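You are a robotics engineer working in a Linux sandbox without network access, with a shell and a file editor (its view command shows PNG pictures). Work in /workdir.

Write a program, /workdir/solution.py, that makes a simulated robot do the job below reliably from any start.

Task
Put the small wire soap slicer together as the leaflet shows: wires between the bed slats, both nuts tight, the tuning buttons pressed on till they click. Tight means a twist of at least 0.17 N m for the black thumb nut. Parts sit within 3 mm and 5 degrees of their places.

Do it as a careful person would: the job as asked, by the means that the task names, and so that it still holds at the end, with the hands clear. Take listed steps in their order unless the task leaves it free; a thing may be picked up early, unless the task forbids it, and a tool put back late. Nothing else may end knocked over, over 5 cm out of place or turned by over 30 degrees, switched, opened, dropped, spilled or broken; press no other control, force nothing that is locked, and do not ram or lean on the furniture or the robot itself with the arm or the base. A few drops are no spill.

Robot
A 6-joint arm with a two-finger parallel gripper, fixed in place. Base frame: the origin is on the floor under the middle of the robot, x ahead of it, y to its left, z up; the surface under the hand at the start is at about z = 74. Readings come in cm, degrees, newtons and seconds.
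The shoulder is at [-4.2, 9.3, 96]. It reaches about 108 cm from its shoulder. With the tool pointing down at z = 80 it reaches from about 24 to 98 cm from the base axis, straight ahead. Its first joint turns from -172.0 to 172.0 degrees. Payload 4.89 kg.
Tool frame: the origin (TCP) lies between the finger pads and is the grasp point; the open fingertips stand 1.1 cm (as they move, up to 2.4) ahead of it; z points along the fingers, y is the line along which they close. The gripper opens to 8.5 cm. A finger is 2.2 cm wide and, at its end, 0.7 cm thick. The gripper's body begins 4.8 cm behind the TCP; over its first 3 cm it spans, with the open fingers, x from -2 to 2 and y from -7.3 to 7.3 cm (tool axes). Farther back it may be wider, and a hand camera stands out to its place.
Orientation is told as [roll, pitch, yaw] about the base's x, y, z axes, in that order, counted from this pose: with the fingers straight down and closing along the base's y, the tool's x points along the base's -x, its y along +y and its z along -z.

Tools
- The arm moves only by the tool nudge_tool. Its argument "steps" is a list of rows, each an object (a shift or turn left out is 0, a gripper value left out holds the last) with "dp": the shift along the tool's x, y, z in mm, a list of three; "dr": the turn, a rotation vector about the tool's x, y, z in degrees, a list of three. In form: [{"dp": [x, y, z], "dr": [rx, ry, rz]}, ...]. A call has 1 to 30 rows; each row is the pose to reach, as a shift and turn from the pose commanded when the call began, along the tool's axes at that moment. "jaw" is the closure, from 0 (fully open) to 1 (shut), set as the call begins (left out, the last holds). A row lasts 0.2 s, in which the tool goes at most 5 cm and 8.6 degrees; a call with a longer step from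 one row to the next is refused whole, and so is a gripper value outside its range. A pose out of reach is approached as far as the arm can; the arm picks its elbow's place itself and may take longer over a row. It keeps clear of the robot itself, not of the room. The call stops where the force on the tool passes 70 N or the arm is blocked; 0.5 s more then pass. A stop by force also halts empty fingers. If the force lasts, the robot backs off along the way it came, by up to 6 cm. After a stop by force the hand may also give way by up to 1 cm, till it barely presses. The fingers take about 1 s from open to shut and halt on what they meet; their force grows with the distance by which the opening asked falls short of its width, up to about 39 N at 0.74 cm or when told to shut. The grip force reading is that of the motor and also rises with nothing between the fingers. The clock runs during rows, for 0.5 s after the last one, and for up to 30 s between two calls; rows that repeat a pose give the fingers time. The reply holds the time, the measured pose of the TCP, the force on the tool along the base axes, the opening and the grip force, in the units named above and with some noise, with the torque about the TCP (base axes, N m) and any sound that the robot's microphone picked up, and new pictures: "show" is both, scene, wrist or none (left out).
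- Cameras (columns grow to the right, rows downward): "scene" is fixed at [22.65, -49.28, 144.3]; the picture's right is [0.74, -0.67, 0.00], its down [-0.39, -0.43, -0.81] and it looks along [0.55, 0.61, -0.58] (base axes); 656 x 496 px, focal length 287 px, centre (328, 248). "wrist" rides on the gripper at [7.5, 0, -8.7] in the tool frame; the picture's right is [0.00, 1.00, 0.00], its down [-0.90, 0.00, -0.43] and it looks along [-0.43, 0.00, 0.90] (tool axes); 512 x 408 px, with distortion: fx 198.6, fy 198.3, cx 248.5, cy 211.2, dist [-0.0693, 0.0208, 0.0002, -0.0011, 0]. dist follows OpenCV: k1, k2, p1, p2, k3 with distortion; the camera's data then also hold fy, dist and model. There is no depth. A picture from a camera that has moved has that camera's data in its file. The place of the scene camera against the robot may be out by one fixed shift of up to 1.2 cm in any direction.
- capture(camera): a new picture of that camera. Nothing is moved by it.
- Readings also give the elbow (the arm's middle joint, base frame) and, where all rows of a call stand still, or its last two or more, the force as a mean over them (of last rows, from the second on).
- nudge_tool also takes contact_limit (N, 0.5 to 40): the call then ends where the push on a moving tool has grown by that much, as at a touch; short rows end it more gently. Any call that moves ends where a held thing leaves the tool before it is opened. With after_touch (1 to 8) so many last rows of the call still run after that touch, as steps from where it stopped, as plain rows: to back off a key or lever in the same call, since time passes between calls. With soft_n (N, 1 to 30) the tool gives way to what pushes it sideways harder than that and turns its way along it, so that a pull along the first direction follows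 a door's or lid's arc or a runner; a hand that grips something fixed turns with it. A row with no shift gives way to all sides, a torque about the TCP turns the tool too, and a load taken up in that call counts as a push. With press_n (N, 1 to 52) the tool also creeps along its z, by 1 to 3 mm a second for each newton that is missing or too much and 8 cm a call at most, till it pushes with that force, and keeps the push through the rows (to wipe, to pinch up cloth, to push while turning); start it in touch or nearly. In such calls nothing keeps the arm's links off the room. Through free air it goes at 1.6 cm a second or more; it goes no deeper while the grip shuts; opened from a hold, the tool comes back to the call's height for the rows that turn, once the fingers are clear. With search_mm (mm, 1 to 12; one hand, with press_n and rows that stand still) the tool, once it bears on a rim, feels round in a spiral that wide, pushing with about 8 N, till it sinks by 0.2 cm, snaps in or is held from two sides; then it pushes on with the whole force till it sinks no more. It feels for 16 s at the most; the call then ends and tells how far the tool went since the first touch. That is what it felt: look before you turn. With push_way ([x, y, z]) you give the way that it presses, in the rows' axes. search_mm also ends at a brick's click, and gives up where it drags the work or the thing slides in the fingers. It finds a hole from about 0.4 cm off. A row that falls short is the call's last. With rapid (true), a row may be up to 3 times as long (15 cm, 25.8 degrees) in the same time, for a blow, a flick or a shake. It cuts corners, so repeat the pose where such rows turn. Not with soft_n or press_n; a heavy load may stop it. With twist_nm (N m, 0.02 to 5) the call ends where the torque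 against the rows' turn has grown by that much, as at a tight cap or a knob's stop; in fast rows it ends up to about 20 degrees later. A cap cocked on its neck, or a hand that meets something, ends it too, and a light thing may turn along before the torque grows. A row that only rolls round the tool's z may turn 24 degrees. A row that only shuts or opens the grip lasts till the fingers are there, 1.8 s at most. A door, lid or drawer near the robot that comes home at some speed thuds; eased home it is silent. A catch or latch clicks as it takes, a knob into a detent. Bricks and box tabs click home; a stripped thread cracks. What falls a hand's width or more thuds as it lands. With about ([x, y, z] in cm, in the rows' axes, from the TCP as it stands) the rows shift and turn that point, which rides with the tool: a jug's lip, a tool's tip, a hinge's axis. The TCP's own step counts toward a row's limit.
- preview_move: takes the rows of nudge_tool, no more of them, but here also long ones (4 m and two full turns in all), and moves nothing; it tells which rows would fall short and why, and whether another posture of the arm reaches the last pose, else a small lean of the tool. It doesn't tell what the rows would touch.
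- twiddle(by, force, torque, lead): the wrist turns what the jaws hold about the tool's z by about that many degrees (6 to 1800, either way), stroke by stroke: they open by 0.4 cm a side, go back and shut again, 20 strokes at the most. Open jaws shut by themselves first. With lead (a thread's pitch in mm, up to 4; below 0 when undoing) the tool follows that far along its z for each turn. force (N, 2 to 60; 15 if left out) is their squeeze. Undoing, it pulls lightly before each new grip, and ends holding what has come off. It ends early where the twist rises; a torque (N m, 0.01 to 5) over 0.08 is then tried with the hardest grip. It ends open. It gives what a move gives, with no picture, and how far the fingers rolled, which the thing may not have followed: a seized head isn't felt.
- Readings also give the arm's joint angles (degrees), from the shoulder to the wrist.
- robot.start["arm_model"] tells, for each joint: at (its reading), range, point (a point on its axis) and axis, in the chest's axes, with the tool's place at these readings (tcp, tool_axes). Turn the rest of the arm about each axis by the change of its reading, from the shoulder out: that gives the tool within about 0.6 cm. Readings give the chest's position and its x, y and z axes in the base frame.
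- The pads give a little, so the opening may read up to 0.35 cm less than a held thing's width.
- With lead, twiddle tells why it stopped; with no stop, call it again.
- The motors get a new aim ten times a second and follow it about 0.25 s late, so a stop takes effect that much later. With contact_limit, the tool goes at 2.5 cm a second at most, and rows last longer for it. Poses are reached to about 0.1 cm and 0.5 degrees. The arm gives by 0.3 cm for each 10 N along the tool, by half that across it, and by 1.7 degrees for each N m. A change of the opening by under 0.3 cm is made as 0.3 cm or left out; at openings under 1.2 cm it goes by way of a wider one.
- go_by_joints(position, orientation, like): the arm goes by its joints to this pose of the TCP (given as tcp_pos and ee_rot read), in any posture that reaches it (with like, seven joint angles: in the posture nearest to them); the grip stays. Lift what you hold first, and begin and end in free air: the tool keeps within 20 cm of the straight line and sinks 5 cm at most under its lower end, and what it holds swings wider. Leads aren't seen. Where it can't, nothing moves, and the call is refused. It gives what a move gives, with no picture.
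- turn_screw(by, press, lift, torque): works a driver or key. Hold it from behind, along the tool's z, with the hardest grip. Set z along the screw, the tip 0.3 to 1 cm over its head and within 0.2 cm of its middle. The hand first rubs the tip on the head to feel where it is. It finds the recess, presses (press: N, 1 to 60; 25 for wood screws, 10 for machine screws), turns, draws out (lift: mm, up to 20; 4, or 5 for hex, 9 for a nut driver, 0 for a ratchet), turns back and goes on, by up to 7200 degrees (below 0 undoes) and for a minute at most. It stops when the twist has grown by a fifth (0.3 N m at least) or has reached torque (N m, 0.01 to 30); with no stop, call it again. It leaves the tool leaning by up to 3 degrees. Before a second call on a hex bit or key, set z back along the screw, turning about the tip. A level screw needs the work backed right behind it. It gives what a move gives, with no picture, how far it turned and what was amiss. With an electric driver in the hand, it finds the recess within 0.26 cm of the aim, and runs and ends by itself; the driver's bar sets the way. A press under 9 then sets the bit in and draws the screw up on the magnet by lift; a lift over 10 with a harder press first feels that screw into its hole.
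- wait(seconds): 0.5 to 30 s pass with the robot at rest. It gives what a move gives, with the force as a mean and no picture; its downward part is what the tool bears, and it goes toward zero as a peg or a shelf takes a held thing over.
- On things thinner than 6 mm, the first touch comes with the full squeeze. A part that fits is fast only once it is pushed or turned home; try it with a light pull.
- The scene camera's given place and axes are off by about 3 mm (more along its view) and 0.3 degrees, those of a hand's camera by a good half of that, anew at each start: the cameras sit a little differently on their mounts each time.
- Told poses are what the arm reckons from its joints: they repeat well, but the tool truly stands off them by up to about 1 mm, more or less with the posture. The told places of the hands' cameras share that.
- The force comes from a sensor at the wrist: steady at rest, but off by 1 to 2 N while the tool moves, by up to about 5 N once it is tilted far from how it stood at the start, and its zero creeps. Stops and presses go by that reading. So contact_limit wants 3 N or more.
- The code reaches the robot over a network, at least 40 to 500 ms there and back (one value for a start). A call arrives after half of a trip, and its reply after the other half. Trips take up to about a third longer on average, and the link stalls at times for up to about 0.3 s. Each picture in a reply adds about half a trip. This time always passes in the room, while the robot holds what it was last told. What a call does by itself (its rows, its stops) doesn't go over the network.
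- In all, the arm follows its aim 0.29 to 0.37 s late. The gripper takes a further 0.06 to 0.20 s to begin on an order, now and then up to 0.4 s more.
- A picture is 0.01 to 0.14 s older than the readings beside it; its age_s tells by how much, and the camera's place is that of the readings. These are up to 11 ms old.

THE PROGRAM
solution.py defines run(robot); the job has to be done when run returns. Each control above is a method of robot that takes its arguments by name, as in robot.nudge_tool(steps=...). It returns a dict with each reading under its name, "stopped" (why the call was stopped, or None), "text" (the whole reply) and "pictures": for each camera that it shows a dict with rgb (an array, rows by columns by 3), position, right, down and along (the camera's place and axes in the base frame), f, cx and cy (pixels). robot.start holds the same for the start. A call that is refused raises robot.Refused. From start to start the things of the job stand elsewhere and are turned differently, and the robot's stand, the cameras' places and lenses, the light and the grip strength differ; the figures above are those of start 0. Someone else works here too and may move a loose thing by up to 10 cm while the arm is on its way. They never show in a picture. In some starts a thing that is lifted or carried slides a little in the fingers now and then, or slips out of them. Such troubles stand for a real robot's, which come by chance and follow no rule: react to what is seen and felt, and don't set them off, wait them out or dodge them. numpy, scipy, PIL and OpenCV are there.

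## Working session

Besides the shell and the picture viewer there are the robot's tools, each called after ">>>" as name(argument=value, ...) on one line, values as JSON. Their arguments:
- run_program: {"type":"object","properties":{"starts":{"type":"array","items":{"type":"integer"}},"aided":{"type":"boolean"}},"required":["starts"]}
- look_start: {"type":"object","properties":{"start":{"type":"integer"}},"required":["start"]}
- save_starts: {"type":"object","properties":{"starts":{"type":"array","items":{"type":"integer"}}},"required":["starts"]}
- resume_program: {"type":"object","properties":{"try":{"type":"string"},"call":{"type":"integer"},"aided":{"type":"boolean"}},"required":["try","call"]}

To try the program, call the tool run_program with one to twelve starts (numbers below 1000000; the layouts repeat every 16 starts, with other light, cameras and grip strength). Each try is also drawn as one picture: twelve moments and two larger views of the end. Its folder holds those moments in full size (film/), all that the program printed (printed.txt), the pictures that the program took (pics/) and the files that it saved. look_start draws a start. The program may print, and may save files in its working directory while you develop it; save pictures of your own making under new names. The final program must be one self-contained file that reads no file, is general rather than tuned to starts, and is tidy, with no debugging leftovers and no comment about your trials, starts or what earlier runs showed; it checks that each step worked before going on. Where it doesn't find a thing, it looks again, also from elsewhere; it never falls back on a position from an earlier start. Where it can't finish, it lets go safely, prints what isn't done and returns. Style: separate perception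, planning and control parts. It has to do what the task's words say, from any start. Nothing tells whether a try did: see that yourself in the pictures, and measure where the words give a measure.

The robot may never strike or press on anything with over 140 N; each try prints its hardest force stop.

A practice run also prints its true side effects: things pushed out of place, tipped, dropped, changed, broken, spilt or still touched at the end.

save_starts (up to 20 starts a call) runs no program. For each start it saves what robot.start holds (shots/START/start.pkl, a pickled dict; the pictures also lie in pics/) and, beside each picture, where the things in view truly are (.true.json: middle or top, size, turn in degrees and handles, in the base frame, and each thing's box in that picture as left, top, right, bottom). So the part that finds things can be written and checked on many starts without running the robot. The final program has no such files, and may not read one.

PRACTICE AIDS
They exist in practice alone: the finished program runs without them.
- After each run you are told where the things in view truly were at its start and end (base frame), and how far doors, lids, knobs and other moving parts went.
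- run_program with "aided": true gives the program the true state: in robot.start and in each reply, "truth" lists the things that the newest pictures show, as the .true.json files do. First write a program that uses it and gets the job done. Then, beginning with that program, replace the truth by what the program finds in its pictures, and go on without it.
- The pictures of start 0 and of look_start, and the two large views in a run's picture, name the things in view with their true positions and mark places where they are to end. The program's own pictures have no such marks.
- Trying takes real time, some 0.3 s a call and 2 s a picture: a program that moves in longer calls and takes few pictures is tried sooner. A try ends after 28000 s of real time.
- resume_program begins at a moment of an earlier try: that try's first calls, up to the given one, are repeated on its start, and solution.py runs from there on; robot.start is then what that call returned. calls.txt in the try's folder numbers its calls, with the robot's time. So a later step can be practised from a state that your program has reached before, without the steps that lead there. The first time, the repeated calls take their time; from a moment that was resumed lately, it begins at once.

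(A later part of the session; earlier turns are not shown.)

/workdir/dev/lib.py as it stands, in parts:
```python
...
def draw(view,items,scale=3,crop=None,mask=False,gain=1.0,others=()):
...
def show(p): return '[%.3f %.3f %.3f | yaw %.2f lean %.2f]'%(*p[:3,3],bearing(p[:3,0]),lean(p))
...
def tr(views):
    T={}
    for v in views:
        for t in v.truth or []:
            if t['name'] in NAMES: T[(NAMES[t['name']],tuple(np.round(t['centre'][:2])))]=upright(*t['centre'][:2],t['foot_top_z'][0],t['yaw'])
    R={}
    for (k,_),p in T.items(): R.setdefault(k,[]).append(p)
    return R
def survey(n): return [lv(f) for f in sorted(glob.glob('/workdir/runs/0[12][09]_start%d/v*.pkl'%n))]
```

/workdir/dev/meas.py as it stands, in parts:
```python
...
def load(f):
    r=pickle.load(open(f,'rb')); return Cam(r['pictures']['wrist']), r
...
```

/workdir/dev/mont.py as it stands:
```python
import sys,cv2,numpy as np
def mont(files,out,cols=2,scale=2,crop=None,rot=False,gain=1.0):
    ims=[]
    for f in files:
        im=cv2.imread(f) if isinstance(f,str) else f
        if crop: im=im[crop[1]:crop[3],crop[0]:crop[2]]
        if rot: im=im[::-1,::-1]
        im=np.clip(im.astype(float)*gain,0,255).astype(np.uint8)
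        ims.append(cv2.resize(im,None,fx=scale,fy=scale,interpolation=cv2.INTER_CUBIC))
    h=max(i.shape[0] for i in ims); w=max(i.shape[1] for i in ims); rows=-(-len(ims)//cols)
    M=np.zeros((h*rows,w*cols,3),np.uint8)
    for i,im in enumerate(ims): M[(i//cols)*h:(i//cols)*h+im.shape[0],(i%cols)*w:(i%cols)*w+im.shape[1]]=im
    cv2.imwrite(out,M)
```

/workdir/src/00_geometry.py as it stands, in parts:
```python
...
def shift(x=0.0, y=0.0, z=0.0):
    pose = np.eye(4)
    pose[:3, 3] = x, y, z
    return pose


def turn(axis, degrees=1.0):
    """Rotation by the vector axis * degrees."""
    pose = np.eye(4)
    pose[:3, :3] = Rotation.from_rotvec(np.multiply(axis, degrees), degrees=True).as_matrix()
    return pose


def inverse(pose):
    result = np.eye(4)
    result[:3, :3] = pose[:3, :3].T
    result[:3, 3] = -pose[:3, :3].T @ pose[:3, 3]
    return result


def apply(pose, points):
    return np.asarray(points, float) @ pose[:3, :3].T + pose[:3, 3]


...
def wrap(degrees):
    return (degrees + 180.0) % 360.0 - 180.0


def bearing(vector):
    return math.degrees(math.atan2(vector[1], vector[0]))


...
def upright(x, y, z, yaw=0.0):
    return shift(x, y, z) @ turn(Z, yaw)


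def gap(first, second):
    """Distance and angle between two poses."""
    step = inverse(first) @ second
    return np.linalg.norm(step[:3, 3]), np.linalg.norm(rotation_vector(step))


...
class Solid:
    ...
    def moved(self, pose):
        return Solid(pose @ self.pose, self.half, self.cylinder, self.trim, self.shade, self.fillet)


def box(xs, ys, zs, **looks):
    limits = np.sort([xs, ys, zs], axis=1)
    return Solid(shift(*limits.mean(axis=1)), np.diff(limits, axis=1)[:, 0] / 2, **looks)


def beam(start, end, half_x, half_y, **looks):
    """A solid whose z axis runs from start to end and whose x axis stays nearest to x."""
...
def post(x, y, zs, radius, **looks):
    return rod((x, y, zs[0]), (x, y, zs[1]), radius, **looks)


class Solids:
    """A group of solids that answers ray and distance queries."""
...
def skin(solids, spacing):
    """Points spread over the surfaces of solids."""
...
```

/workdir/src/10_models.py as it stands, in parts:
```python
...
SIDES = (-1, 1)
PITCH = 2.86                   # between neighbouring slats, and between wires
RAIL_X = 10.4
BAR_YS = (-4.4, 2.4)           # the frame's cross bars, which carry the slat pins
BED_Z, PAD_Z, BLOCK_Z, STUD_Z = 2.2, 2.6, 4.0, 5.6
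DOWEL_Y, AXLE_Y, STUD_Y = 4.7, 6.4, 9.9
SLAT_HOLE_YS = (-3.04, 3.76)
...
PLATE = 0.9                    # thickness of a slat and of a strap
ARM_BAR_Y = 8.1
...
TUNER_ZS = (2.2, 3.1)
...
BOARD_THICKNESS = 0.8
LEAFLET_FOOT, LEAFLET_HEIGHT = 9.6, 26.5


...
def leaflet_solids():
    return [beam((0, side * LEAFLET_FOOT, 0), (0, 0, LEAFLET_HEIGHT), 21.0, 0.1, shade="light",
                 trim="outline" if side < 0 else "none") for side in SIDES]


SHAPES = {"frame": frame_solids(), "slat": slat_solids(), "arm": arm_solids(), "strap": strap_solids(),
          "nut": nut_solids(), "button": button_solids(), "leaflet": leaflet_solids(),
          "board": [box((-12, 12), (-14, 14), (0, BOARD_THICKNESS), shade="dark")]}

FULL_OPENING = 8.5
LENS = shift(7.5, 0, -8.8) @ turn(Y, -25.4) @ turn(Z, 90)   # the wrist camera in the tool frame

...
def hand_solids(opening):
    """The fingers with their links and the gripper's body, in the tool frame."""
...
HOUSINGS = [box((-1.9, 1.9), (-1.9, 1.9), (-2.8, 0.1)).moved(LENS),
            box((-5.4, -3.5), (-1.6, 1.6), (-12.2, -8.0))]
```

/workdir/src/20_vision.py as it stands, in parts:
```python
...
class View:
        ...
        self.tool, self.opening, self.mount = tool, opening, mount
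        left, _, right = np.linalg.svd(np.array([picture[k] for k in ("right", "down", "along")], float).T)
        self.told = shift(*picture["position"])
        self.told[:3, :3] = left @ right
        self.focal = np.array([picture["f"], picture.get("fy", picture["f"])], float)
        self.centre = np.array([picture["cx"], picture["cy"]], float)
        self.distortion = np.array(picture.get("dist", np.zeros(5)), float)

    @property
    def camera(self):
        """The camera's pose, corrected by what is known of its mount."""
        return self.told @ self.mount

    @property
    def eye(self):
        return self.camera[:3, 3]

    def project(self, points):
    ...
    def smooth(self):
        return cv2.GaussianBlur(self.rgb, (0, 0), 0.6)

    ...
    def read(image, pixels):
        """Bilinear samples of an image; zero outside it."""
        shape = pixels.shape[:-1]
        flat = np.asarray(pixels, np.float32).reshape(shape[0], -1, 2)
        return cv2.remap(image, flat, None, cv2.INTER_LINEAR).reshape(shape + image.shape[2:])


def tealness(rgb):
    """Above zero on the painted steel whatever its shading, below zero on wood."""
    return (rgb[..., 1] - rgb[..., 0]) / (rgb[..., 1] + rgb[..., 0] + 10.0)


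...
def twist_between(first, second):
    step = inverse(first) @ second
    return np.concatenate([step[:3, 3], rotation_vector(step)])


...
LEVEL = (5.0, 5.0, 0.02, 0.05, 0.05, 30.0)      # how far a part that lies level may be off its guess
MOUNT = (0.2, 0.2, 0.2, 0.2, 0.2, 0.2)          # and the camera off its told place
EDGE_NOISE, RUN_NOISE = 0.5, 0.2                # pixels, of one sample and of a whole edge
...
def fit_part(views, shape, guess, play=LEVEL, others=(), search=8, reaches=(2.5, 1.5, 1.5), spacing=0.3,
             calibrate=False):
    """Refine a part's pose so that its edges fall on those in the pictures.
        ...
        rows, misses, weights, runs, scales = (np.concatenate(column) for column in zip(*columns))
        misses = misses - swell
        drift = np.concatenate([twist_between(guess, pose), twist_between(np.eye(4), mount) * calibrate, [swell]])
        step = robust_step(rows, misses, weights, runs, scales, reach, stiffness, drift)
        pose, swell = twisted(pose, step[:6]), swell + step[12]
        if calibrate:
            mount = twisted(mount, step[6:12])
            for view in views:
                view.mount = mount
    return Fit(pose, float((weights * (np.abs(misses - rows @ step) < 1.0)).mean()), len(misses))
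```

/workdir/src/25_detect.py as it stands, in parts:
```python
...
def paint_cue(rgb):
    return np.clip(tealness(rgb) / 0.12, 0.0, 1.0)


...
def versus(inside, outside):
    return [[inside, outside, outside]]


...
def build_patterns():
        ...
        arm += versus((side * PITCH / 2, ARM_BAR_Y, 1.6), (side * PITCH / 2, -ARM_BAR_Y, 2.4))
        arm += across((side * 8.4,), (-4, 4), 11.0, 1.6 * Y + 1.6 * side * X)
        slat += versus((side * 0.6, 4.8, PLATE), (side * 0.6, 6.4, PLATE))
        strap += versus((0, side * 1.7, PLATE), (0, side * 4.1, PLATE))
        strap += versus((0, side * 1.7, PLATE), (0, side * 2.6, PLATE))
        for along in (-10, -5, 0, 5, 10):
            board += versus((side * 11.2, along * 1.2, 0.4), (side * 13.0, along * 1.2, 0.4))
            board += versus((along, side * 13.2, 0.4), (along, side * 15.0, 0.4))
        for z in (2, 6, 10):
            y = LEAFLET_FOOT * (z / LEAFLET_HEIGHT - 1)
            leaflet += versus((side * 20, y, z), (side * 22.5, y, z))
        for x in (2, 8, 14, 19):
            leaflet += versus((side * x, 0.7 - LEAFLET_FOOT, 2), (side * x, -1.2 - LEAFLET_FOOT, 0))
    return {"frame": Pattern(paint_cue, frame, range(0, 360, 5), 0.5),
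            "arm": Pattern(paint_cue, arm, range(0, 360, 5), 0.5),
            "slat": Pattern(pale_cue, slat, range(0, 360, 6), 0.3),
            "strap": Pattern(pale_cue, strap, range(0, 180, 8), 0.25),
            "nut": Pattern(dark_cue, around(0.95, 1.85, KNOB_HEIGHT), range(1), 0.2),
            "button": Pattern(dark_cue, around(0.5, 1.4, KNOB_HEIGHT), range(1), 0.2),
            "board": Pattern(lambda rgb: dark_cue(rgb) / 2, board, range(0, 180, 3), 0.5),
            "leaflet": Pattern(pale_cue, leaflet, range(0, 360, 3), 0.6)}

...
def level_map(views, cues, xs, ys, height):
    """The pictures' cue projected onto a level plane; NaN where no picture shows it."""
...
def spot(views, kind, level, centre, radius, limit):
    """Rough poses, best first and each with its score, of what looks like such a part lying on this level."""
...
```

View /workdir/pics/a.png

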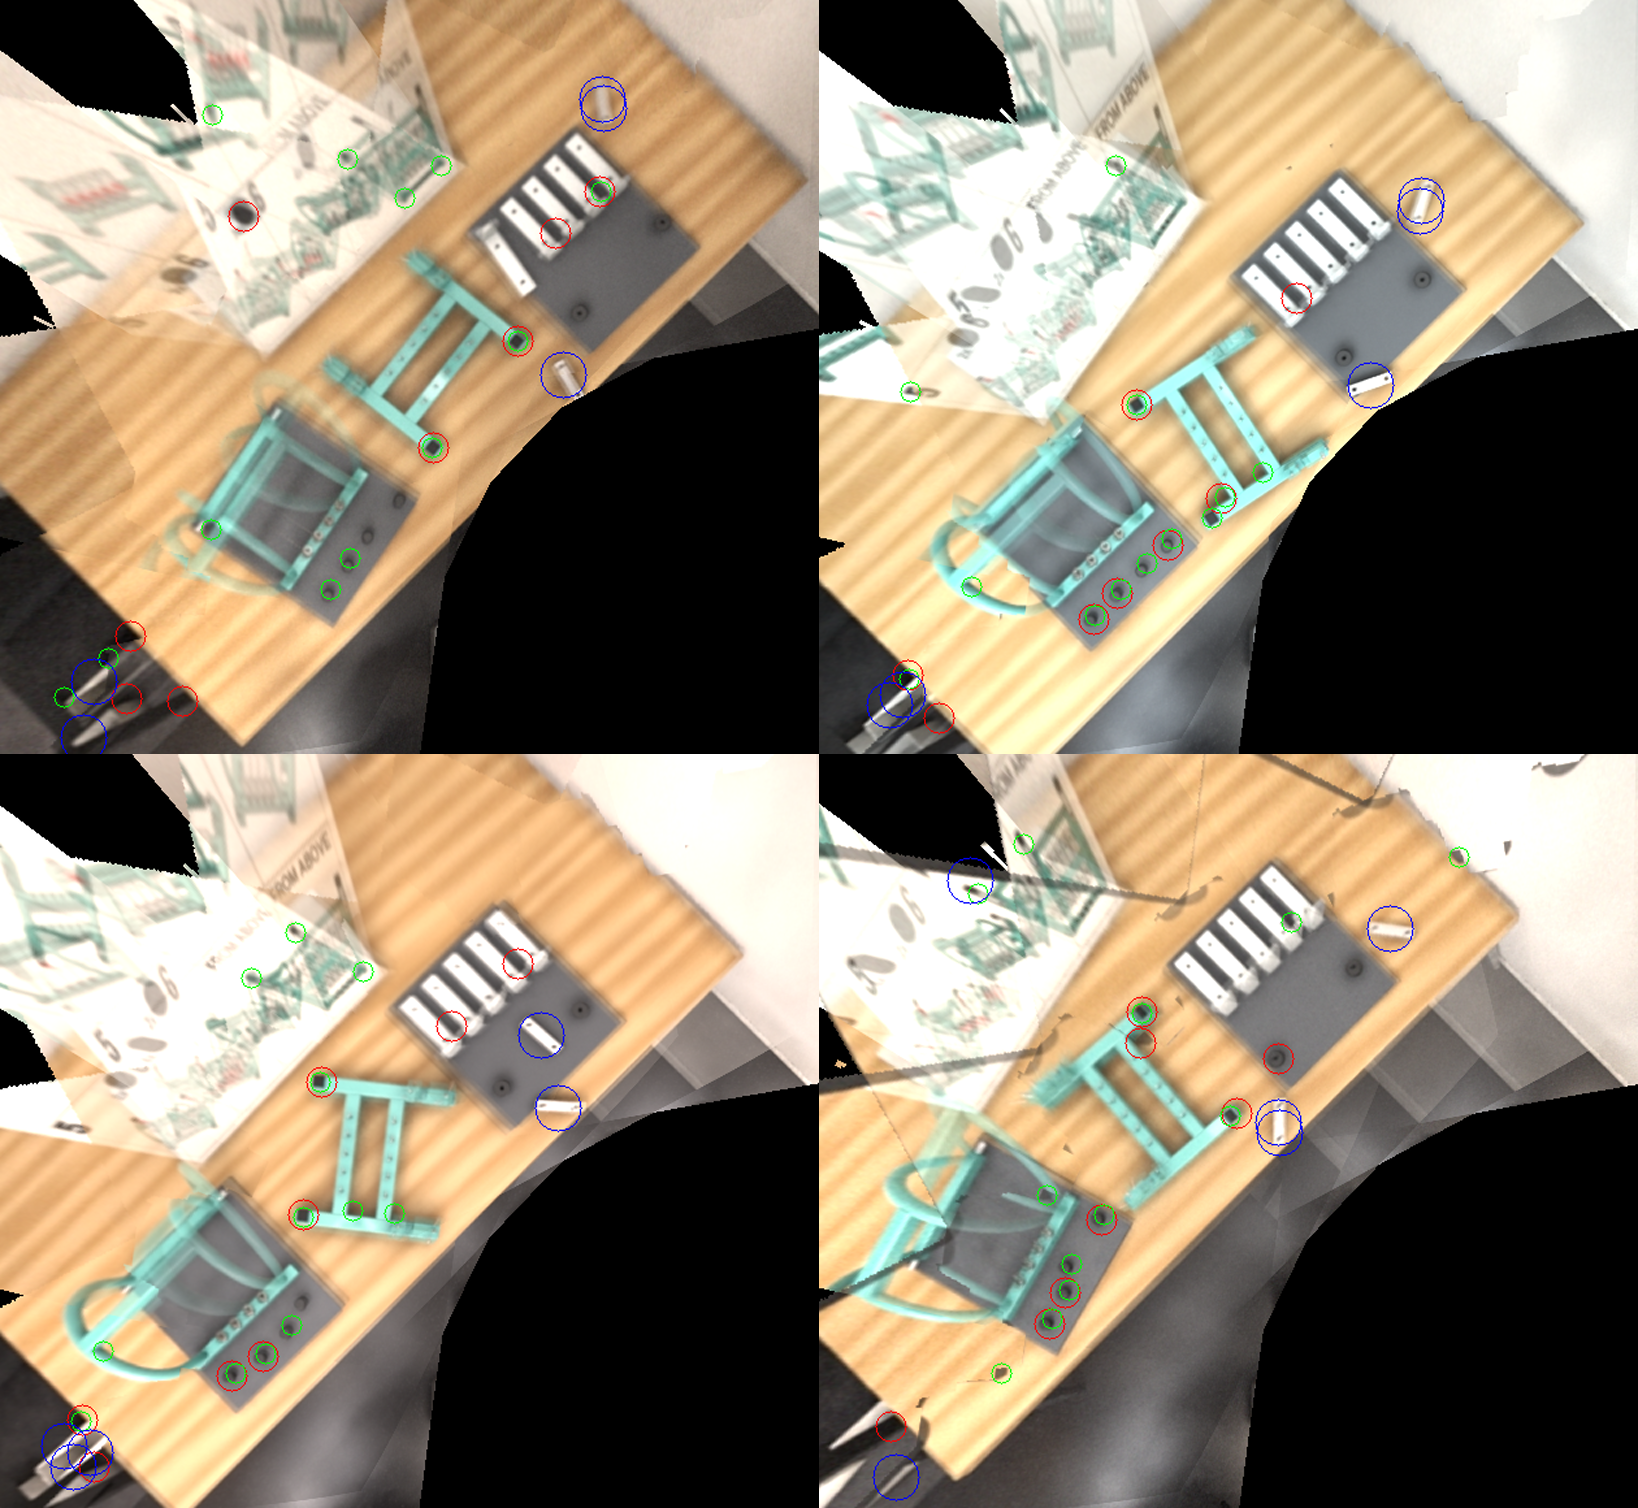

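```bash
cd /workdir; cat > /tmp/a.py <<'EOF'
exec(open('/workdir/dev/lib.py').read())
for n in (21,30,16):
    V=survey(n); T=tr(V); F=T['frame'][0]
    print(n,V[0].focal,V[0].centre,V[0].distortion,'lens',twist_between(LENS,inverse(V[2].tool)@V[2].told).round(2))
    for v in V:
        f=fit_part([v],SHAPES['frame'],F); print('  ',v.t,twist_between(F,f.pose).round(2),round(f.support,2),f.count,show(v.tool), pickle.load(open(glob.glob('runs/0[12][09]_start%d/v001.pkl'%n)[0],'rb'))['pic'].get('age_s'))
for n in range(16,32):
    v=survey(n)[2]; print(n,twist_between(LENS,inverse(v.tool)@v.told).round(2),v.focal.round(0))
V=survey(21); L=tr(V).get('leaflet',[None])[0]
f=fit_part(V,SHAPES['leaflet'],L); print(twist_between(L,f.pose),f.support)
v=survey(30)[3]
mont([draw(V[k],[(SHAPES['leaflet'],f.pose),(SHAPES['frame'],tr(V)['frame'][0])]+[(SHAPES['strap'],p) for p in tr(V)['strap']],scale=2) for k in (1,2,3)]+[draw(v,[],scale=2,mask=True,gain=1.5)],'pics/a.png',2,.9)
EOF
python /tmp/a.py
```

```text
21 [198.6 198.3] [248.5 211.2] [-0.069  0.021  0.    -0.001  0.   ] lens [-0.02 -0.1  -0.02 -0.09 -0.04  0.07]
   4.1 [-0.02 -0.15 -0.   -0.   -0.01 -0.48] 0.85 267 [16.350 73.240 104.000 | yaw -98.20 lean 179.86] 0.032
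   7.3 [-0.02 -0.1  -0.01  0.    0.   -0.44] 0.88 565 [38.440 66.440 104.010 | yaw -116.00 lean 179.80] 0.032
   10.7 [ 0.06 -0.01  0.   -0.   -0.   -0.52] 0.81 578 [57.430 53.210 104.020 | yaw -133.70 lean 179.78] 0.032
   14.0 [ 0.08  0.01 -0.    0.01  0.   -0.53] 0.83 570 [71.350 34.760 103.990 | yaw -151.90 lean 179.86] 0.032
   17.4 [ 0.1   0.11  0.    0.    0.   -0.37] 0.87 290 [78.930 12.870 104.000 | yaw -169.80 lean 179.72] 0.032
30 [198.6 198.3] [248.5 211.2] [-0.069  0.021  0.    -0.001  0.   ] lens [ 0.1  -0.24 -0.06 -0.04 -0.06  0.04]
   4.0 [-0.45 -0.25  0.   -0.01 -0.01 -0.2 ] 0.91 491 [16.270 73.240 103.970 | yaw -97.90 lean 179.78] 0.042
   7.1 [-0.57 -0.08  0.01 -0.02 -0.02 -0.14] 0.87 568 [38.410 66.510 103.990 | yaw -115.90 lean 179.68] 0.042
   10.2 [-0.61  0.12  0.01  0.   -0.01 -0.05] 0.82 501 [57.390 53.210 104.050 | yaw -133.70 lean 179.72] 0.042
   13.4 [-0.51  0.24  0.    0.   -0.01 -0.15] 0.9 642 [71.350 34.730 104.050 | yaw -151.70 lean 179.86] 0.042
   16.4 [0. 0. 0. 0. 0. 0.] 0.0 0 [78.830 12.870 104.050 | yaw -169.70 lean 179.86] 0.042
16 [198.6 198.3] [248.5 211.2] [-0.069  0.021  0.    -0.001  0.   ] lens [-0.01 -0.05 -0.02 -0.01  0.01  0.  ]
   4.0 [-0.23  0.42  0.    0.   -0.   -0.1 ] 0.87 129 [16.310 73.250 103.990 | yaw -98.00 lean 179.72] 0.026
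   7.1 [-0.06  0.47  0.    0.02  0.01 -0.13] 0.88 487 [38.480 66.470 104.000 | yaw -116.00 lean 179.90] 0.026
   10.3 [ 0.03  0.49 -0.01  0.   -0.   -0.22] 0.86 556 [57.380 53.270 103.970 | yaw -134.20 lean 179.78] 0.026
   13.4 [ 0.14  0.48 -0.01  0.01  0.   -0.23] 0.84 497 [71.340 34.760 103.990 | yaw -152.10 lean 179.78] 0.026
   16.6 [ 0.2   0.46 -0.    0.01 -0.01 -0.15] 0.81 241 [78.880 12.890 103.930 | yaw -169.80 lean 180.00] 0.026
16 [-0.01 -0.05 -0.02 -0.01  0.01  0.  ] [199. 198.]
17 [ 0.07  0.03  0.01 -0.03  0.01 -0.04] [199. 198.]
18 [ 0.01  0.07  0.01 -0.15 -0.08 -0.01] [199. 198.]
19 [ 0.05  0.06 -0.01 -0.22  0.04 -0.09] [199. 198.]
20 [ 0.03  0.11  0.01 -0.1  -0.04 -0.05] [199. 198.]
21 [-0.02 -0.1  -0.02 -0.09 -0.04  0.07] [199. 198.]
22 [-0.05 -0.04  0.03 -0.16 -0.03  0.01] [199. 198.]
23 [ 0.09 -0.04 -0.03 -0.08 -0.06  0.05] [199. 198.]
24 [ 0.05  0.03  0.03 -0.03  0.03  0.09] [199. 198.]
25 [ 0.09 -0.1  -0.   -0.07 -0.03 -0.04] [199. 198.]
26 [ 0.1  -0.02 -0.06 -0.07 -0.06 -0.02] [199. 198.]
27 [ 0.09 -0.06 -0.07 -0.04 -0.02  0.  ] [199. 198.]
28 [-0.09  0.05 -0.01 -0.13  0.02  0.01] [199. 198.]
29 [ 0.06 -0.03 -0.01 -0.1   0.1   0.01] [199. 198.]
30 [ 0.1  -0.24 -0.06 -0.04 -0.06  0.04] [199. 198.]
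31 [-0.08  0.05  0.01 -0.14 -0.02 -0.07] [199. 198.]
[ 0.071  0.344 -0.003 -0.    -0.011 -0.106] 0.6735364822306237
```

View /workdir/pics/a.png

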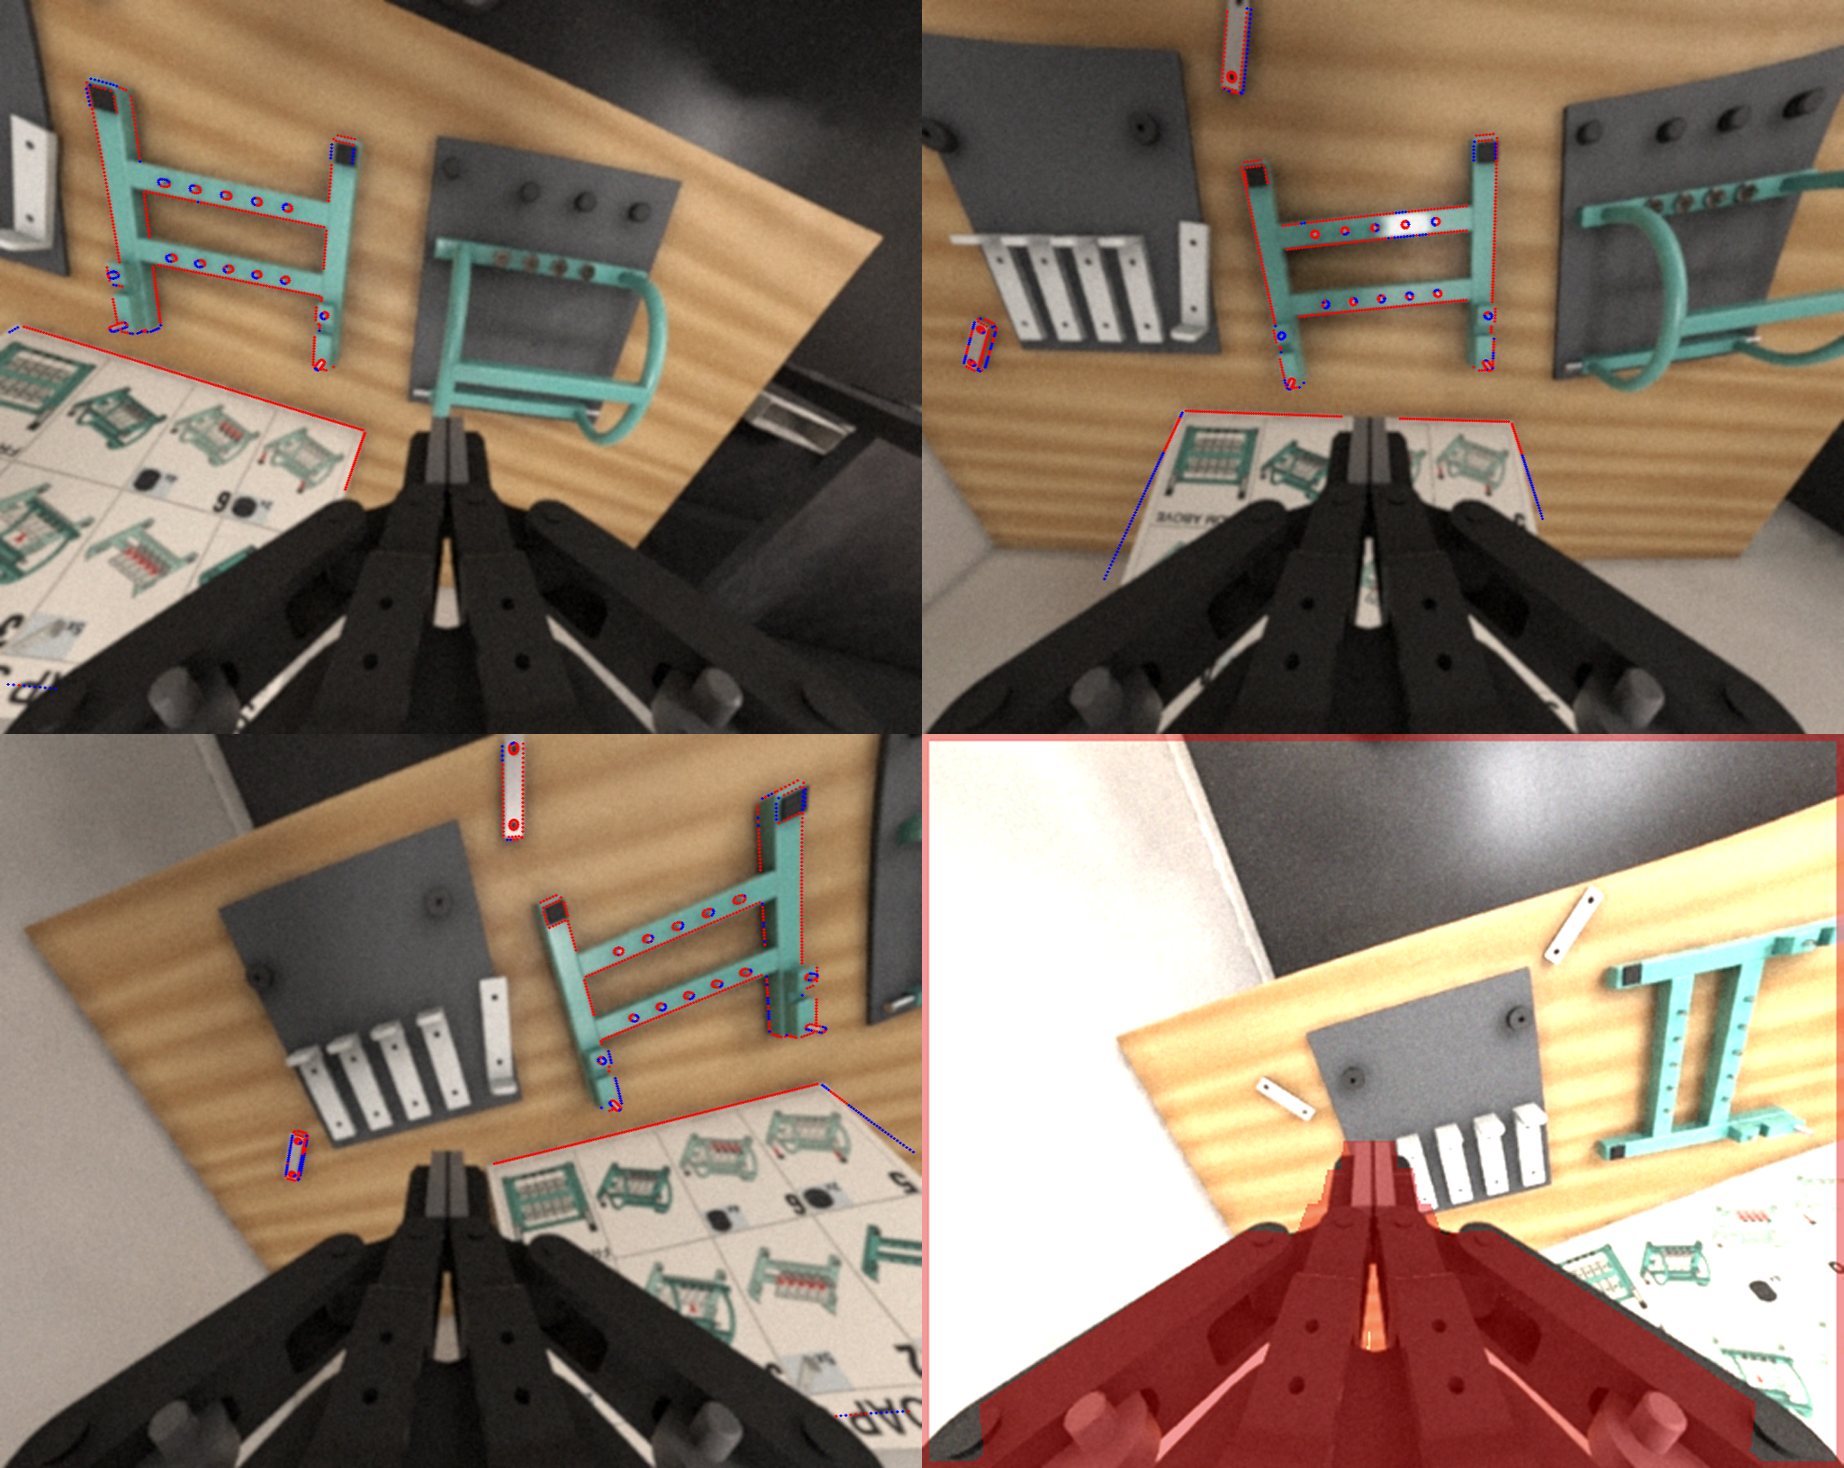

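```bash
cd /workdir; cat > /tmp/a.py <<'EOF'
exec(open('/workdir/dev/lib.py').read())
for n in (16,21,22,25,27):
    V=survey(n); L=tr(V)['leaflet'][0]; best=[]
    for top in np.arange(0,9,1.):
        sh=[beam((0,-9.6,0),(0,top,26.5),21,.1,shade='light')]
        f=fit_part(V,sh,L); best.append(round(f.support,2))
    print(n,best, 'frame in leaflet', (inverse(L)@tr(V)['frame'][0])[:2,3])
for n in range(16):
    s=pickle.load(open('shots/%d/start.pkl'%n,'rb')); print(n,s['tcp_pos'],s['ee_rot'],end=' ; ')
EOF
python /tmp/a.py; grep -v "^$" runs/018_start11/calls.txt | tail -3; python - <<'EOF'
import pickle
s=pickle.load(open('/workdir/shots/0/start.pkl','rb')); print(list(s)); print(s['text'][:900])
EOF
```

```text
16 [0.66, 0.66, 0.68, 0.73, 0.78, 0.83, 0.73, 0.68, 0.64] frame in leaflet [ -4.879 -28.496]
21 [0.67, 0.69, 0.74, 0.78, 0.84, 0.84, 0.71, 0.7, 0.67] frame in leaflet [ -2.917 -27.349]
22 [0.66, 0.69, 0.73, 0.77, 0.8, 0.8, 0.7, 0.74, 0.69] frame in leaflet [ -6.152 -31.325]
25 [0.7, 0.7, 0.76, 0.81, 0.81, 0.74, 0.73, 0.73, 0.72] frame in leaflet [ -2.797 -35.404]
27 [0.42, 0.43, 0.45, 0.51, 0.51, 0.44, 0.47, 0.45, 0.42] frame in leaflet [  5.802 -32.572]
0 [27.49, 43.75, 105.72] [0.0, 0.0, 0.0] ; 1 [54.85, 11.36, 101.1] [0.0, 0.0, 0.0] ; 2 [43.48, 27.17, 108.81] [0.0, 0.0, 0.0] ; 3 [54.2, 14.08, 100.74] [0.0, -0.1, 0.0] ; 4 [57.28, 25.4, 106.66] [0.0, 0.0, 0.0] ; 5 [35.12, 26.14, 106.16] [0.0, 0.0, 0.0] ; 6 [4.92, 64.39, 102.92] [0.0, 0.0, 0.0] ; 7 [40.93, 28.46, 101.08] [0.1, 0.1, 0.0] ; 8 [36.87, 26.27, 98.65] [0.0, 0.0, 0.1] ; 9 [25.8, 35.3, 108.0] [0.0, 0.0, 0.0] ; 10 [35.8, 42.97, 106.16] [0.1, 0.1, 0.1] ; 11 [39.44, 24.02, 101.89] [0.0, -0.1, 0.0] ; 12 [51.68, 21.61, 99.22] [-0.1, 0.1, 0.0] ; 13 [23.48, 40.17, 100.84] [0.0, 0.1, -0.1] ; 14 [5.75, 49.74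, 105.39] [0.0, 0.0, 0.0] ; 15 [47.71, 42.11, 104.55] [0.0, 0.0, 0.0] ; 269 500.3 s nudge_tool
270 501.5 s nudge_tool
271 502.9 s nudge_tool
['stopped', 'text', 't', 'tcp_pos', 'ee_rot', 'ft_force', 'wrist_torque', 'width', 'grasp_force', 'joint angles', 'elbow', 'chest position', 'chest axes', 'pictures', 'arm_model']
t: 0.0
tcp_pos: [27.49, 43.75, 105.72]
ee_rot: [0.0, 0.0, 0.0]
ft_force: [0.0, 0.0, 0.0]
wrist_torque: [0.0, 0.0, 0.0]
width: 8.51
grasp_force: 0.1
joint angles: [47.9, -1.8, 0.0, 104.5, 102.6, 90.0, 47.9]
elbow: [4.61, -0.52, 138.49]
chest position: [0.0, -0.0, 95.98]
chest axes: [[1.0, 0.0, 0.0], [0.0, 1.0, 0.0], [0.0, 0.0, 1.0]]
```

```bash
cd /workdir; python - <<'EOF'
s=open('src/10_models.py').read()
s=s.replace("LEAFLET_FOOT, LEAFLET_HEIGHT = 9.6, 26.5\n","LEAFLET_FOOT, LEAFLET_RIDGE = 9.6, (0, 4.5, 26.5)\n")
s=s.replace("(0, 0, LEAFLET_HEIGHT), 21.0","LEAFLET_RIDGE, 21.0")
s=s.replace('''FULL_OPENING = 8.5
''','''COUNTS = {"frame": 1, "arm": 1, "leaflet": 1, "board": 2, "slat": 5, "strap": 2, "nut": 2, "button": 4}

ARM_SEAT = shift(0, AXLE_Y - ARM_BAR_Y, PAD_Z)
SEATS = {      # where the parts belong on the frame, in the leaflet's order
    "slat": [shift(PITCH * k, BAR_YS[0] - SLAT_HOLE_YS[0], BED_Z) for k in range(-2, 3)],
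    "arm": [ARM_SEAT],
    "strap": [shift(side * RAIL_X, (DOWEL_Y + STUD_Y) / 2, BLOCK_Z) for side in SIDES],
    "nut": [shift(side * RAIL_X, STUD_Y, BLOCK_Z + PLATE) for side in SIDES],
    "button": [ARM_SEAT @ shift(PITCH * (k - 1.5), -ARM_BAR_Y, TUNER_ZS[0]) for k in range(4)]}


@lru_cache
def body(kind):
    """A part's solids as one group, and points on their surfaces."""
    return Solids(SHAPES[kind]), skin([solid for solid in SHAPES[kind] if solid.trim != "hole"], 1.0)


FULL_OPENING = 8.5
''')
s=s.replace('''            box((-5.4, -3.5), (-1.6, 1.6), (-12.2, -8.0))]
''','''            box((-5.4, -3.5), (-1.6, 1.6), (-12.2, -8.0)), post(0, 0, (-32, -20), 6.0)]


@lru_cache
def hand_points(opening):
    solids = hand_solids(opening)
    return np.vstack([skin(solids[2:], 0.7), skin(solids[:2] + HOUSINGS, 1.6)])
''')
open('src/10_models.py','w').write(s)
s=open('src/25_detect.py').read()
s=s.replace('''        for z in (2, 6, 10):
            y = LEAFLET_FOOT * (z / LEAFLET_HEIGHT - 1)
            leaflet += versus((side * 20, y, z), (side * 22.5, y, z))
        for x in (2, 8, 14, 19):
            leaflet += versus((side * x, 0.7 - LEAFLET_FOOT, 2), (side * x, -1.2 - LEAFLET_FOOT, 0))
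''','''        for z in (2, 6, 10):
            y = (LEAFLET_FOOT + LEAFLET_RIDGE[1]) * z / LEAFLET_RIDGE[2] - LEAFLET_FOOT
            leaflet += versus((side * 20, y, z), (side * 22.5, y, z))
        for x in (2, 8, 14, 19):
            leaflet += versus((side * x, 0.8 - LEAFLET_FOOT, 2), (side * x, -1.2 - LEAFLET_FOOT, 0))
''')
s=s.replace("tealness(rgb) / 0.12","tealness(rgb) / 0.08")
open('src/25_detect.py','w').write(s)
s=open('src/20_vision.py').read()
s=s.replace('''    @property
    def eye(self):''','''    def remount(self, mount):
        self.mount = mount
        vars(self).pop("clear", None)

    @property
    def eye(self):''')
s=s.replace('''                view.mount = mount
''','''                view.remount(mount)
''')
s=s.replace("MOUNT = (0.2, 0.2, 0.2, 0.2, 0.2, 0.2)  ","MOUNT = (0.3, 0.3, 0.3, 0.2, 0.2, 0.2)  ")
open('src/20_vision.py','w').write(s)
EOF
cat > src/30_scene.py <<'EOF'
# ======================================================================================
# Perception: what is where on the table
# ======================================================================================

NOMINAL_LEVEL = 74.0
LOOSE = (1.0, 1.0, 0.5, 8.0, 3.0, 10.0)         # play of a part that may lie askew
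HALF_LENGTHS = {"slat": 5.55, "strap": 3.5}
FIXTURES = ("frame", "board", "leaflet")


@dataclass(eq=False)
class Thing:
    kind: str
    pose: np.ndarray
    seat: np.ndarray = None       # its pose on the frame, once it has been put there

    @property
    def position(self):
        return self.pose[:3, 3]

    @property
    def solids(self):
        return [solid.moved(self.pose) for solid in SHAPES[self.kind]]

    @property
    def points(self):
        return apply(self.pose, body(self.kind)[1])

    def distance(self, points, limit):
        """Least distance of the points from this thing, up to the limit."""
        solids, own = body(self.kind)
        local = apply(inverse(self.pose), points)
        near = ((local > own.min(axis=0) - limit) & (local < own.max(axis=0) + limit)).all(axis=1)
        return min(limit, solids.distance(local[near]).min()) if near.any() else limit


class Scene:
    """The table and the things on it, as last seen."""

    def __init__(self):
        self.level, self.outline, self.things = NOMINAL_LEVEL, None, []

    def all(self, kind):
        return [thing for thing in self.things if thing.kind == kind]

    def loose(self, kind):
        return [thing for thing in self.all(kind) if thing.seat is None]

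    @property
    def frame(self):
        return self.all("frame")[0]

    def missing(self):
        return [kind for kind, count in COUNTS.items() if len(self.all(kind)) < count]

    def move_frame(self, pose):
        self.frame.pose = pose
        for thing in self.things:
            if thing.seat is not None:
                thing.pose = pose @ thing.seat

    def solids(self, without=()):
        """What can hide a part from the camera."""
        return [solid for thing in self.things if thing not in without and thing.kind != "board"
                for solid in thing.solids]

    def clearance(self, points, without=(), limit=2.0):
        """Least distance of the points from the things, up to the limit."""
        return min([thing.distance(points, limit) for thing in self.things if thing not in without], default=limit)

    def on_table(self, point, margin=0.0):
        return self.outline is None or cv2.pointPolygonTest(self.outline, tuple(map(float, point[:2])), True) > margin

    def board_depth(self, points):
        """For each point, how far inside a board's outline it is; negative beside the boards."""
        half = SHAPES["board"][0].half[:2]
        return np.max([(half - np.abs(apply(inverse(board.pose), points)[:, :2])).min(axis=1)
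                       for board in self.all("board")] + [np.full(len(points), -99.0)], axis=0)

    def rest(self, kind, pose):
        """How a part at this spot lies on the table, on a board or across its edge, and the play of that."""
        flat = upright(*pose[:2, 3], self.level, bearing(pose[:3, 0]))
        if kind in FIXTURES:
            return flat, LEVEL
        ys = np.linspace(-1, 1, 29) * HALF_LENGTHS.get(kind, 0.5)
        depths = self.board_depth(apply(flat, ys[:, None] * Y))
        middle = depths[len(ys) // 2]
        if middle > 0:
            return shift(z=BOARD_THICKNESS) @ flat, LEVEL if middle > 1.0 else LOOSE
        if depths.max() < 0:
            return flat, LEVEL if depths.max() < -0.8 else LOOSE
        edge = min(ys[depths >= 0], key=abs)
        low = -np.sign(edge) * ys[-1]
        tilt = math.degrees(math.asin(np.clip(BOARD_THICKNESS / (edge - low), -0.3, 0.3)))
        return flat @ shift(y=low) @ turn(X, tilt) @ shift(y=-low), LOOSE

    def trace_table(self, views):
        """The table's outline: the hull of what has the colour of the frame's surroundings."""
        cell = 0.5
        xs, ys = (middle + np.arange(-70, 70, cell) for middle in self.frame.position[:2])
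        hue = level_map(views, [np.log((view.smooth[..., 0] + 10) / (view.smooth[..., 2] + 10)) for view in views],
                        xs, ys, self.level)
        near = np.hypot(*np.meshgrid(xs - xs.mean(), ys - ys.mean())) < 15
        wood = np.nanpercentile(hue[near], 70)
        labels, _ = ndimage.label(ndimage.binary_opening(np.abs(hue - wood) < 0.4 * abs(wood), iterations=2))
        sizes = np.bincount(labels.ravel())
        cells = np.argwhere((labels > 0) & (sizes[labels] > 0.1 * sizes[1:].max()))
        self.outline = cv2.convexHull(np.column_stack([xs[cells[:, 0]], ys[cells[:, 1]]]).astype(np.float32))

    def overlaps(self, thing):
        """Whether a thing would take up room that a known one holds."""
        boards = self.all("board")
        if thing.kind == "board":
            return any(gap(thing.pose, board.pose)[0] < 20 for board in boards)
        twins = [other for other in self.things if other.kind != "board" and gap(thing.pose, other.pose)[0] < 1.2]
        return bool(twins) or self.clearance(thing.points, boards, 0.1) < -0.25

    def identify(self, views, kinds, centre, radius):
        """Add those missing things of these kinds that the pictures show around the centre."""
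        others, found = self.solids(), []
        for kind in kinds:
            wanted = COUNTS[kind] - len(self.all(kind))
            level = self.level + (0 if kind in FIXTURES else BOARD_THICKNESS)
            tried = 0
            for pose, score in spot(views, kind, level, centre, radius, 80) if wanted else ():
                guess, play = self.rest(kind, pose)
                if tried < 2 * wanted + 2 and self.on_table(pose[:3, 3]) and not self.overlaps(Thing(kind, guess)):
                    fit = fit_part(views, SHAPES[kind], guess, play, others, search=5)
                    tried += fit.count >= 12
                    if fit.count >= 12 and fit.support > 0.45:
                        found.append((score * fit.support, Thing(kind, fit.pose)))
        for merit, thing in sorted(found, key=lambda item: -item[0]):
            if merit > 0.3 and thing.kind in self.missing() and not self.overlaps(thing):
                self.things.append(thing)
                thing.merit = merit
        self.found = found

    def refresh(self, thing, views, without=()):
        """Refine a loose thing's pose in close pictures. Returns False if it is not where it was."""
        guess, play = self.rest(thing.kind, thing.pose)
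        if play is LOOSE:
            guess = thing.pose
        fit = fit_part(views, SHAPES[thing.kind], guess, play, self.solids([thing, *without]))
        if fit.support < 0.5:
            return False
        thing.pose = fit.pose
        return True


EOF
cat > /tmp/a.py <<'EOF'
exec(open('/workdir/dev/lib.py').read())
for n in range(16,32):
    V=survey(n); T=tr(V); t0=time.time(); S=Scene()
    S.identify(V,['frame','arm','leaflet','board'],(52,50),58); S.trace_table(V)
    f=fit_part(V,SHAPES['frame'],S.frame.pose,(5,5,1,.05,.05,30),calibrate=True,reaches=(4,2.5,1.5,1.5))
    S.things=[]; S.identify(V,['frame','leaflet','board'],(52,50),58);S.identify(V,['arm','slat'],(52,50),58); S.identify(V,['strap','nut','button'],(52,50),58)
    out='%d z%.2f'%(n,f.pose[2,3]); last=None
    for k in COUNTS:
        out+=' |'+k[:3]
        for t in S.all(k):
            d=[(np.linalg.norm((t.pose-p)[:2,3]),abs(wrap(bearing(p[:3,0])-bearing(t.pose[:3,0])))) for p in T.get(k,[])]
            d=min(d) if d else (0,0)
            out+=' %d%s'%(t.merit*100,'x' if d[0]>1 else 'f' if k in('frame','arm','slat') and d[1]>5 else '')
    rest=[(round(m,2),t.kind) for m,t in sorted(S.found,key=lambda i:-i[0]) if t not in S.things and not S.overlaps(t)][:2]
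    dup=[(round(m,2),t.kind) for m,t in sorted(S.found,key=lambda i:-i[0]) if t not in S.things and t.kind!='strap' and S.overlaps(t)][:1]
    print(out,S.missing(),rest,dup,'%.0fs'%(time.time()-t0),flush=True)
EOF
python /tmp/a.py
```

```text
16 z73.94 |fra 58 |arm 44 |lea 86 |boa 78 74 |sla 87 87 86 81 77 |str 77 75 |nut |but 44x 42x ['nut', 'button'] [] [(0.5, 'button')] 12s
17 z73.83 |fra 59 |arm 41 |lea 94 |boa 74 67 |sla 88 87 86 84 83 |str 85 80 |nut 78 |but 84 84 56x 55x ['nut'] [(0.47, 'button'), (0.43, 'button')] [] 12s
18 z74.03 |fra 58 |arm 38 |lea 84 |boa 69 53 |sla 87 86 84 82 77 |str 81 79 |nut 47x |but 92 87 44x 42x ['nut'] [(0.41, 'strap'), (0.41, 'strap')] [(0.49, 'button')] 12s
19 z74.12 |fra 53 |arm |lea 82 |boa 62 61 |sla 82 81 80 76 76 |str 79 72 |nut |but 96 94 90 90 ['arm', 'nut'] [(0.46, 'button'), (0.44, 'button')] [(0.46, 'button')] 10s
20 z73.91 |fra 68 |arm 49 |lea 84 |boa 82 68 |sla 86 84 84 84 84 |str 90 87 |nut 59x |but 98 94 92 63x ['nut'] [(0.49, 'button')] [] 13s
21 z73.95 |fra 61 |arm 42 |lea 88 |boa 71 65 |sla 89 89 84 83 76 |str 69 43x |nut 41x |but 91 91 59x 57x ['nut'] [(0.46, 'button'), (0.41, 'strap')] [(0.44, 'button')] 13s
22 z74.04 |fra 74 |arm 48 |lea 85 |boa 84 68 |sla 89 89 86 83 81 |str 87 78 |nut |but 92 89 64x ['nut', 'button'] [(0.39, 'strap')] [] 14s
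23 z74.00 |fra 65 |arm |lea 83 |boa 71 52 |sla 86 86 85 83 82 |str 85 83 |nut |but 97 97 97 95 ['arm', 'nut'] [] [(0.44, 'button')] 11s
24 z74.16 |fra 63 |arm 40 |lea 77 |boa 74 52 |sla 87 86 81 76 74 |str 88 77 |nut |but 98 96 92 91 ['nut'] [(0.7, 'button'), (0.47, 'strap')] [] 12s
25 z74.00 |fra 52 |arm 43 |lea 87 |boa 76 75 |sla 86 85 84 83 82 |str 79 35x |nut |but 97 50x 48x 47x ['nut'] [(0.47, 'button')] [] 13s
26 z73.82 |fra 62 |arm 39 |lea 90 |boa 75 67 |sla 89 86 85 82 82 |str 80 76 |nut |but 98 96 90 89 ['nut'] [(0.49, 'button'), (0.42, 'strap')] [(0.61, 'button')] 16s
27 z74.15 |fra 66 |arm 53 |lea 79 |boa 74 58 |sla 91 87 87 85 84 |str 80 75 |nut |but 95 90 42x ['nut', 'button'] [] [] 15s
28 z74.35 |fra 56 |arm |lea 69 |boa 64 60 |sla 82x 75 75 73 62 |str 83x 81 |nut 72 |but 83 82 79 77 ['arm', 'nut'] [(0.74, 'strap'), (0.37, 'strap')] [(0.52, 'button')] 13s
29 z73.97 |fra 68 |arm 51 |lea 81 |boa 87 69 |sla 87 86 86 85 85 |str 89 45x |nut |but 99 98 53x 49x ['nut'] [(0.42, 'button'), (0.32, 'strap')] [(0.47, 'nut')] 14s
30 z74.06 |fra 51 |arm |lea 77 |boa 76 67 |sla 90 85 81 75 74 |str 84 79 |nut 77 |but 95 95 94 94 ['arm', 'nut'] [(0.61, 'button'), (0.47, 'strap')] [(0.58, 'button')] 9s
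31 z74.18 |fra 59 |arm |lea 72 |boa 73 60 |sla 82 81 79 77 74 |str 81 70 |nut |but 98 95 87 86 ['arm', 'nut'] [(0.56, 'button'), (0.44, 'strap')] [] 13s
```

```bash
cd /workdir; cat > /tmp/a.py <<'EOF'
exec(open('/workdir/dev/lib.py').read())
ims=[]
for n in (16,19,21,23,25,27,29,31):
    V=survey(n); T=tr(V); S=Scene()
    f=fit_part(V,SHAPES['frame'],T['frame'][0],(5,5,.05,.05,.05,30),calibrate=True,reaches=(4,2.5,1.5,1.5))
    out='%d'%n; row=[]
    for k in ('nut','button'):
        P=spot(V,k,74.8,(52,50),58,300); out+=' |'+k
        for t in T[k]:
            r=[(i,s,p) for i,(p,s) in enumerate(P) if np.linalg.norm((p-t)[:2,3])<1]
            ff=fit_part(V,SHAPES[k],t,search=5)
            out+=' (#%s %.2f s%.2f)'%(r[0][0] if r else '-',r[0][1] if r else 0,ff.support)
        for t in T[k][:2]:
            vs=sorted(V,key=lambda v:np.linalg.norm(v.eye-t[:3,3]))[:2]
            for v in vs:
                q=v.project(t[:3,3]+(0,0,.7)); im=cv2.getRectSubPix(v.rgb[...,::-1].copy(),(36,36),tuple(map(float,q))); ims.append(np.clip(im*130/np.median(im),0,255).astype(np.uint8))
    print(out)
mont(ims,'pics/a.png',16,3.2)
EOF
python /tmp/a.py
```

```text
16 |nut (#26 0.78 s0.79) (#30 0.77 s0.73) |button (#- 0.00 s0.96) (#- 0.00 s0.95) (#- 0.00 s0.99) (#- 0.00 s0.98)
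19 |nut (#30 0.75 s0.78) (#21 0.80 s0.82) |button (#- 0.00 s0.96) (#- 0.00 s1.00) (#- 0.00 s0.97) (#- 0.00 s0.99)
21 |nut (#49 0.71 s0.68) (#25 0.78 s0.71) |button (#- 0.00 s0.93) (#- 0.00 s0.97) (#- 0.00 s0.99) (#- 0.00 s0.95)
23 |nut (#21 0.82 s0.84) (#42 0.76 s0.82) |button (#- 0.00 s1.00) (#- 0.00 s1.00) (#- 0.00 s1.00) (#- 0.00 s1.00)
25 |nut (#13 0.87 s0.78) (#25 0.81 s0.82) |button (#- 0.00 s0.99) (#- 0.00 s0.93) (#- 0.00 s1.00) (#- 0.00 s1.00)
27 |nut (#59 0.71 s0.84) (#49 0.73 s0.79) |button (#- 0.00 s0.99) (#- 0.00 s0.93) (#- 0.00 s1.00) (#- 0.00 s1.00)
29 |nut (#14 0.88 s0.82) (#18 0.85 s0.77) |button (#- 0.00 s1.00) (#- 0.00 s1.00) (#- 0.00 s1.00) (#- 0.00 s1.00)
31 |nut (#22 0.83 s0.78) (#35 0.77 s0.77) |button (#- 0.00 s1.00) (#- 0.00 s0.99) (#- 0.00 s0.94) (#- 0.00 s0.97)
```

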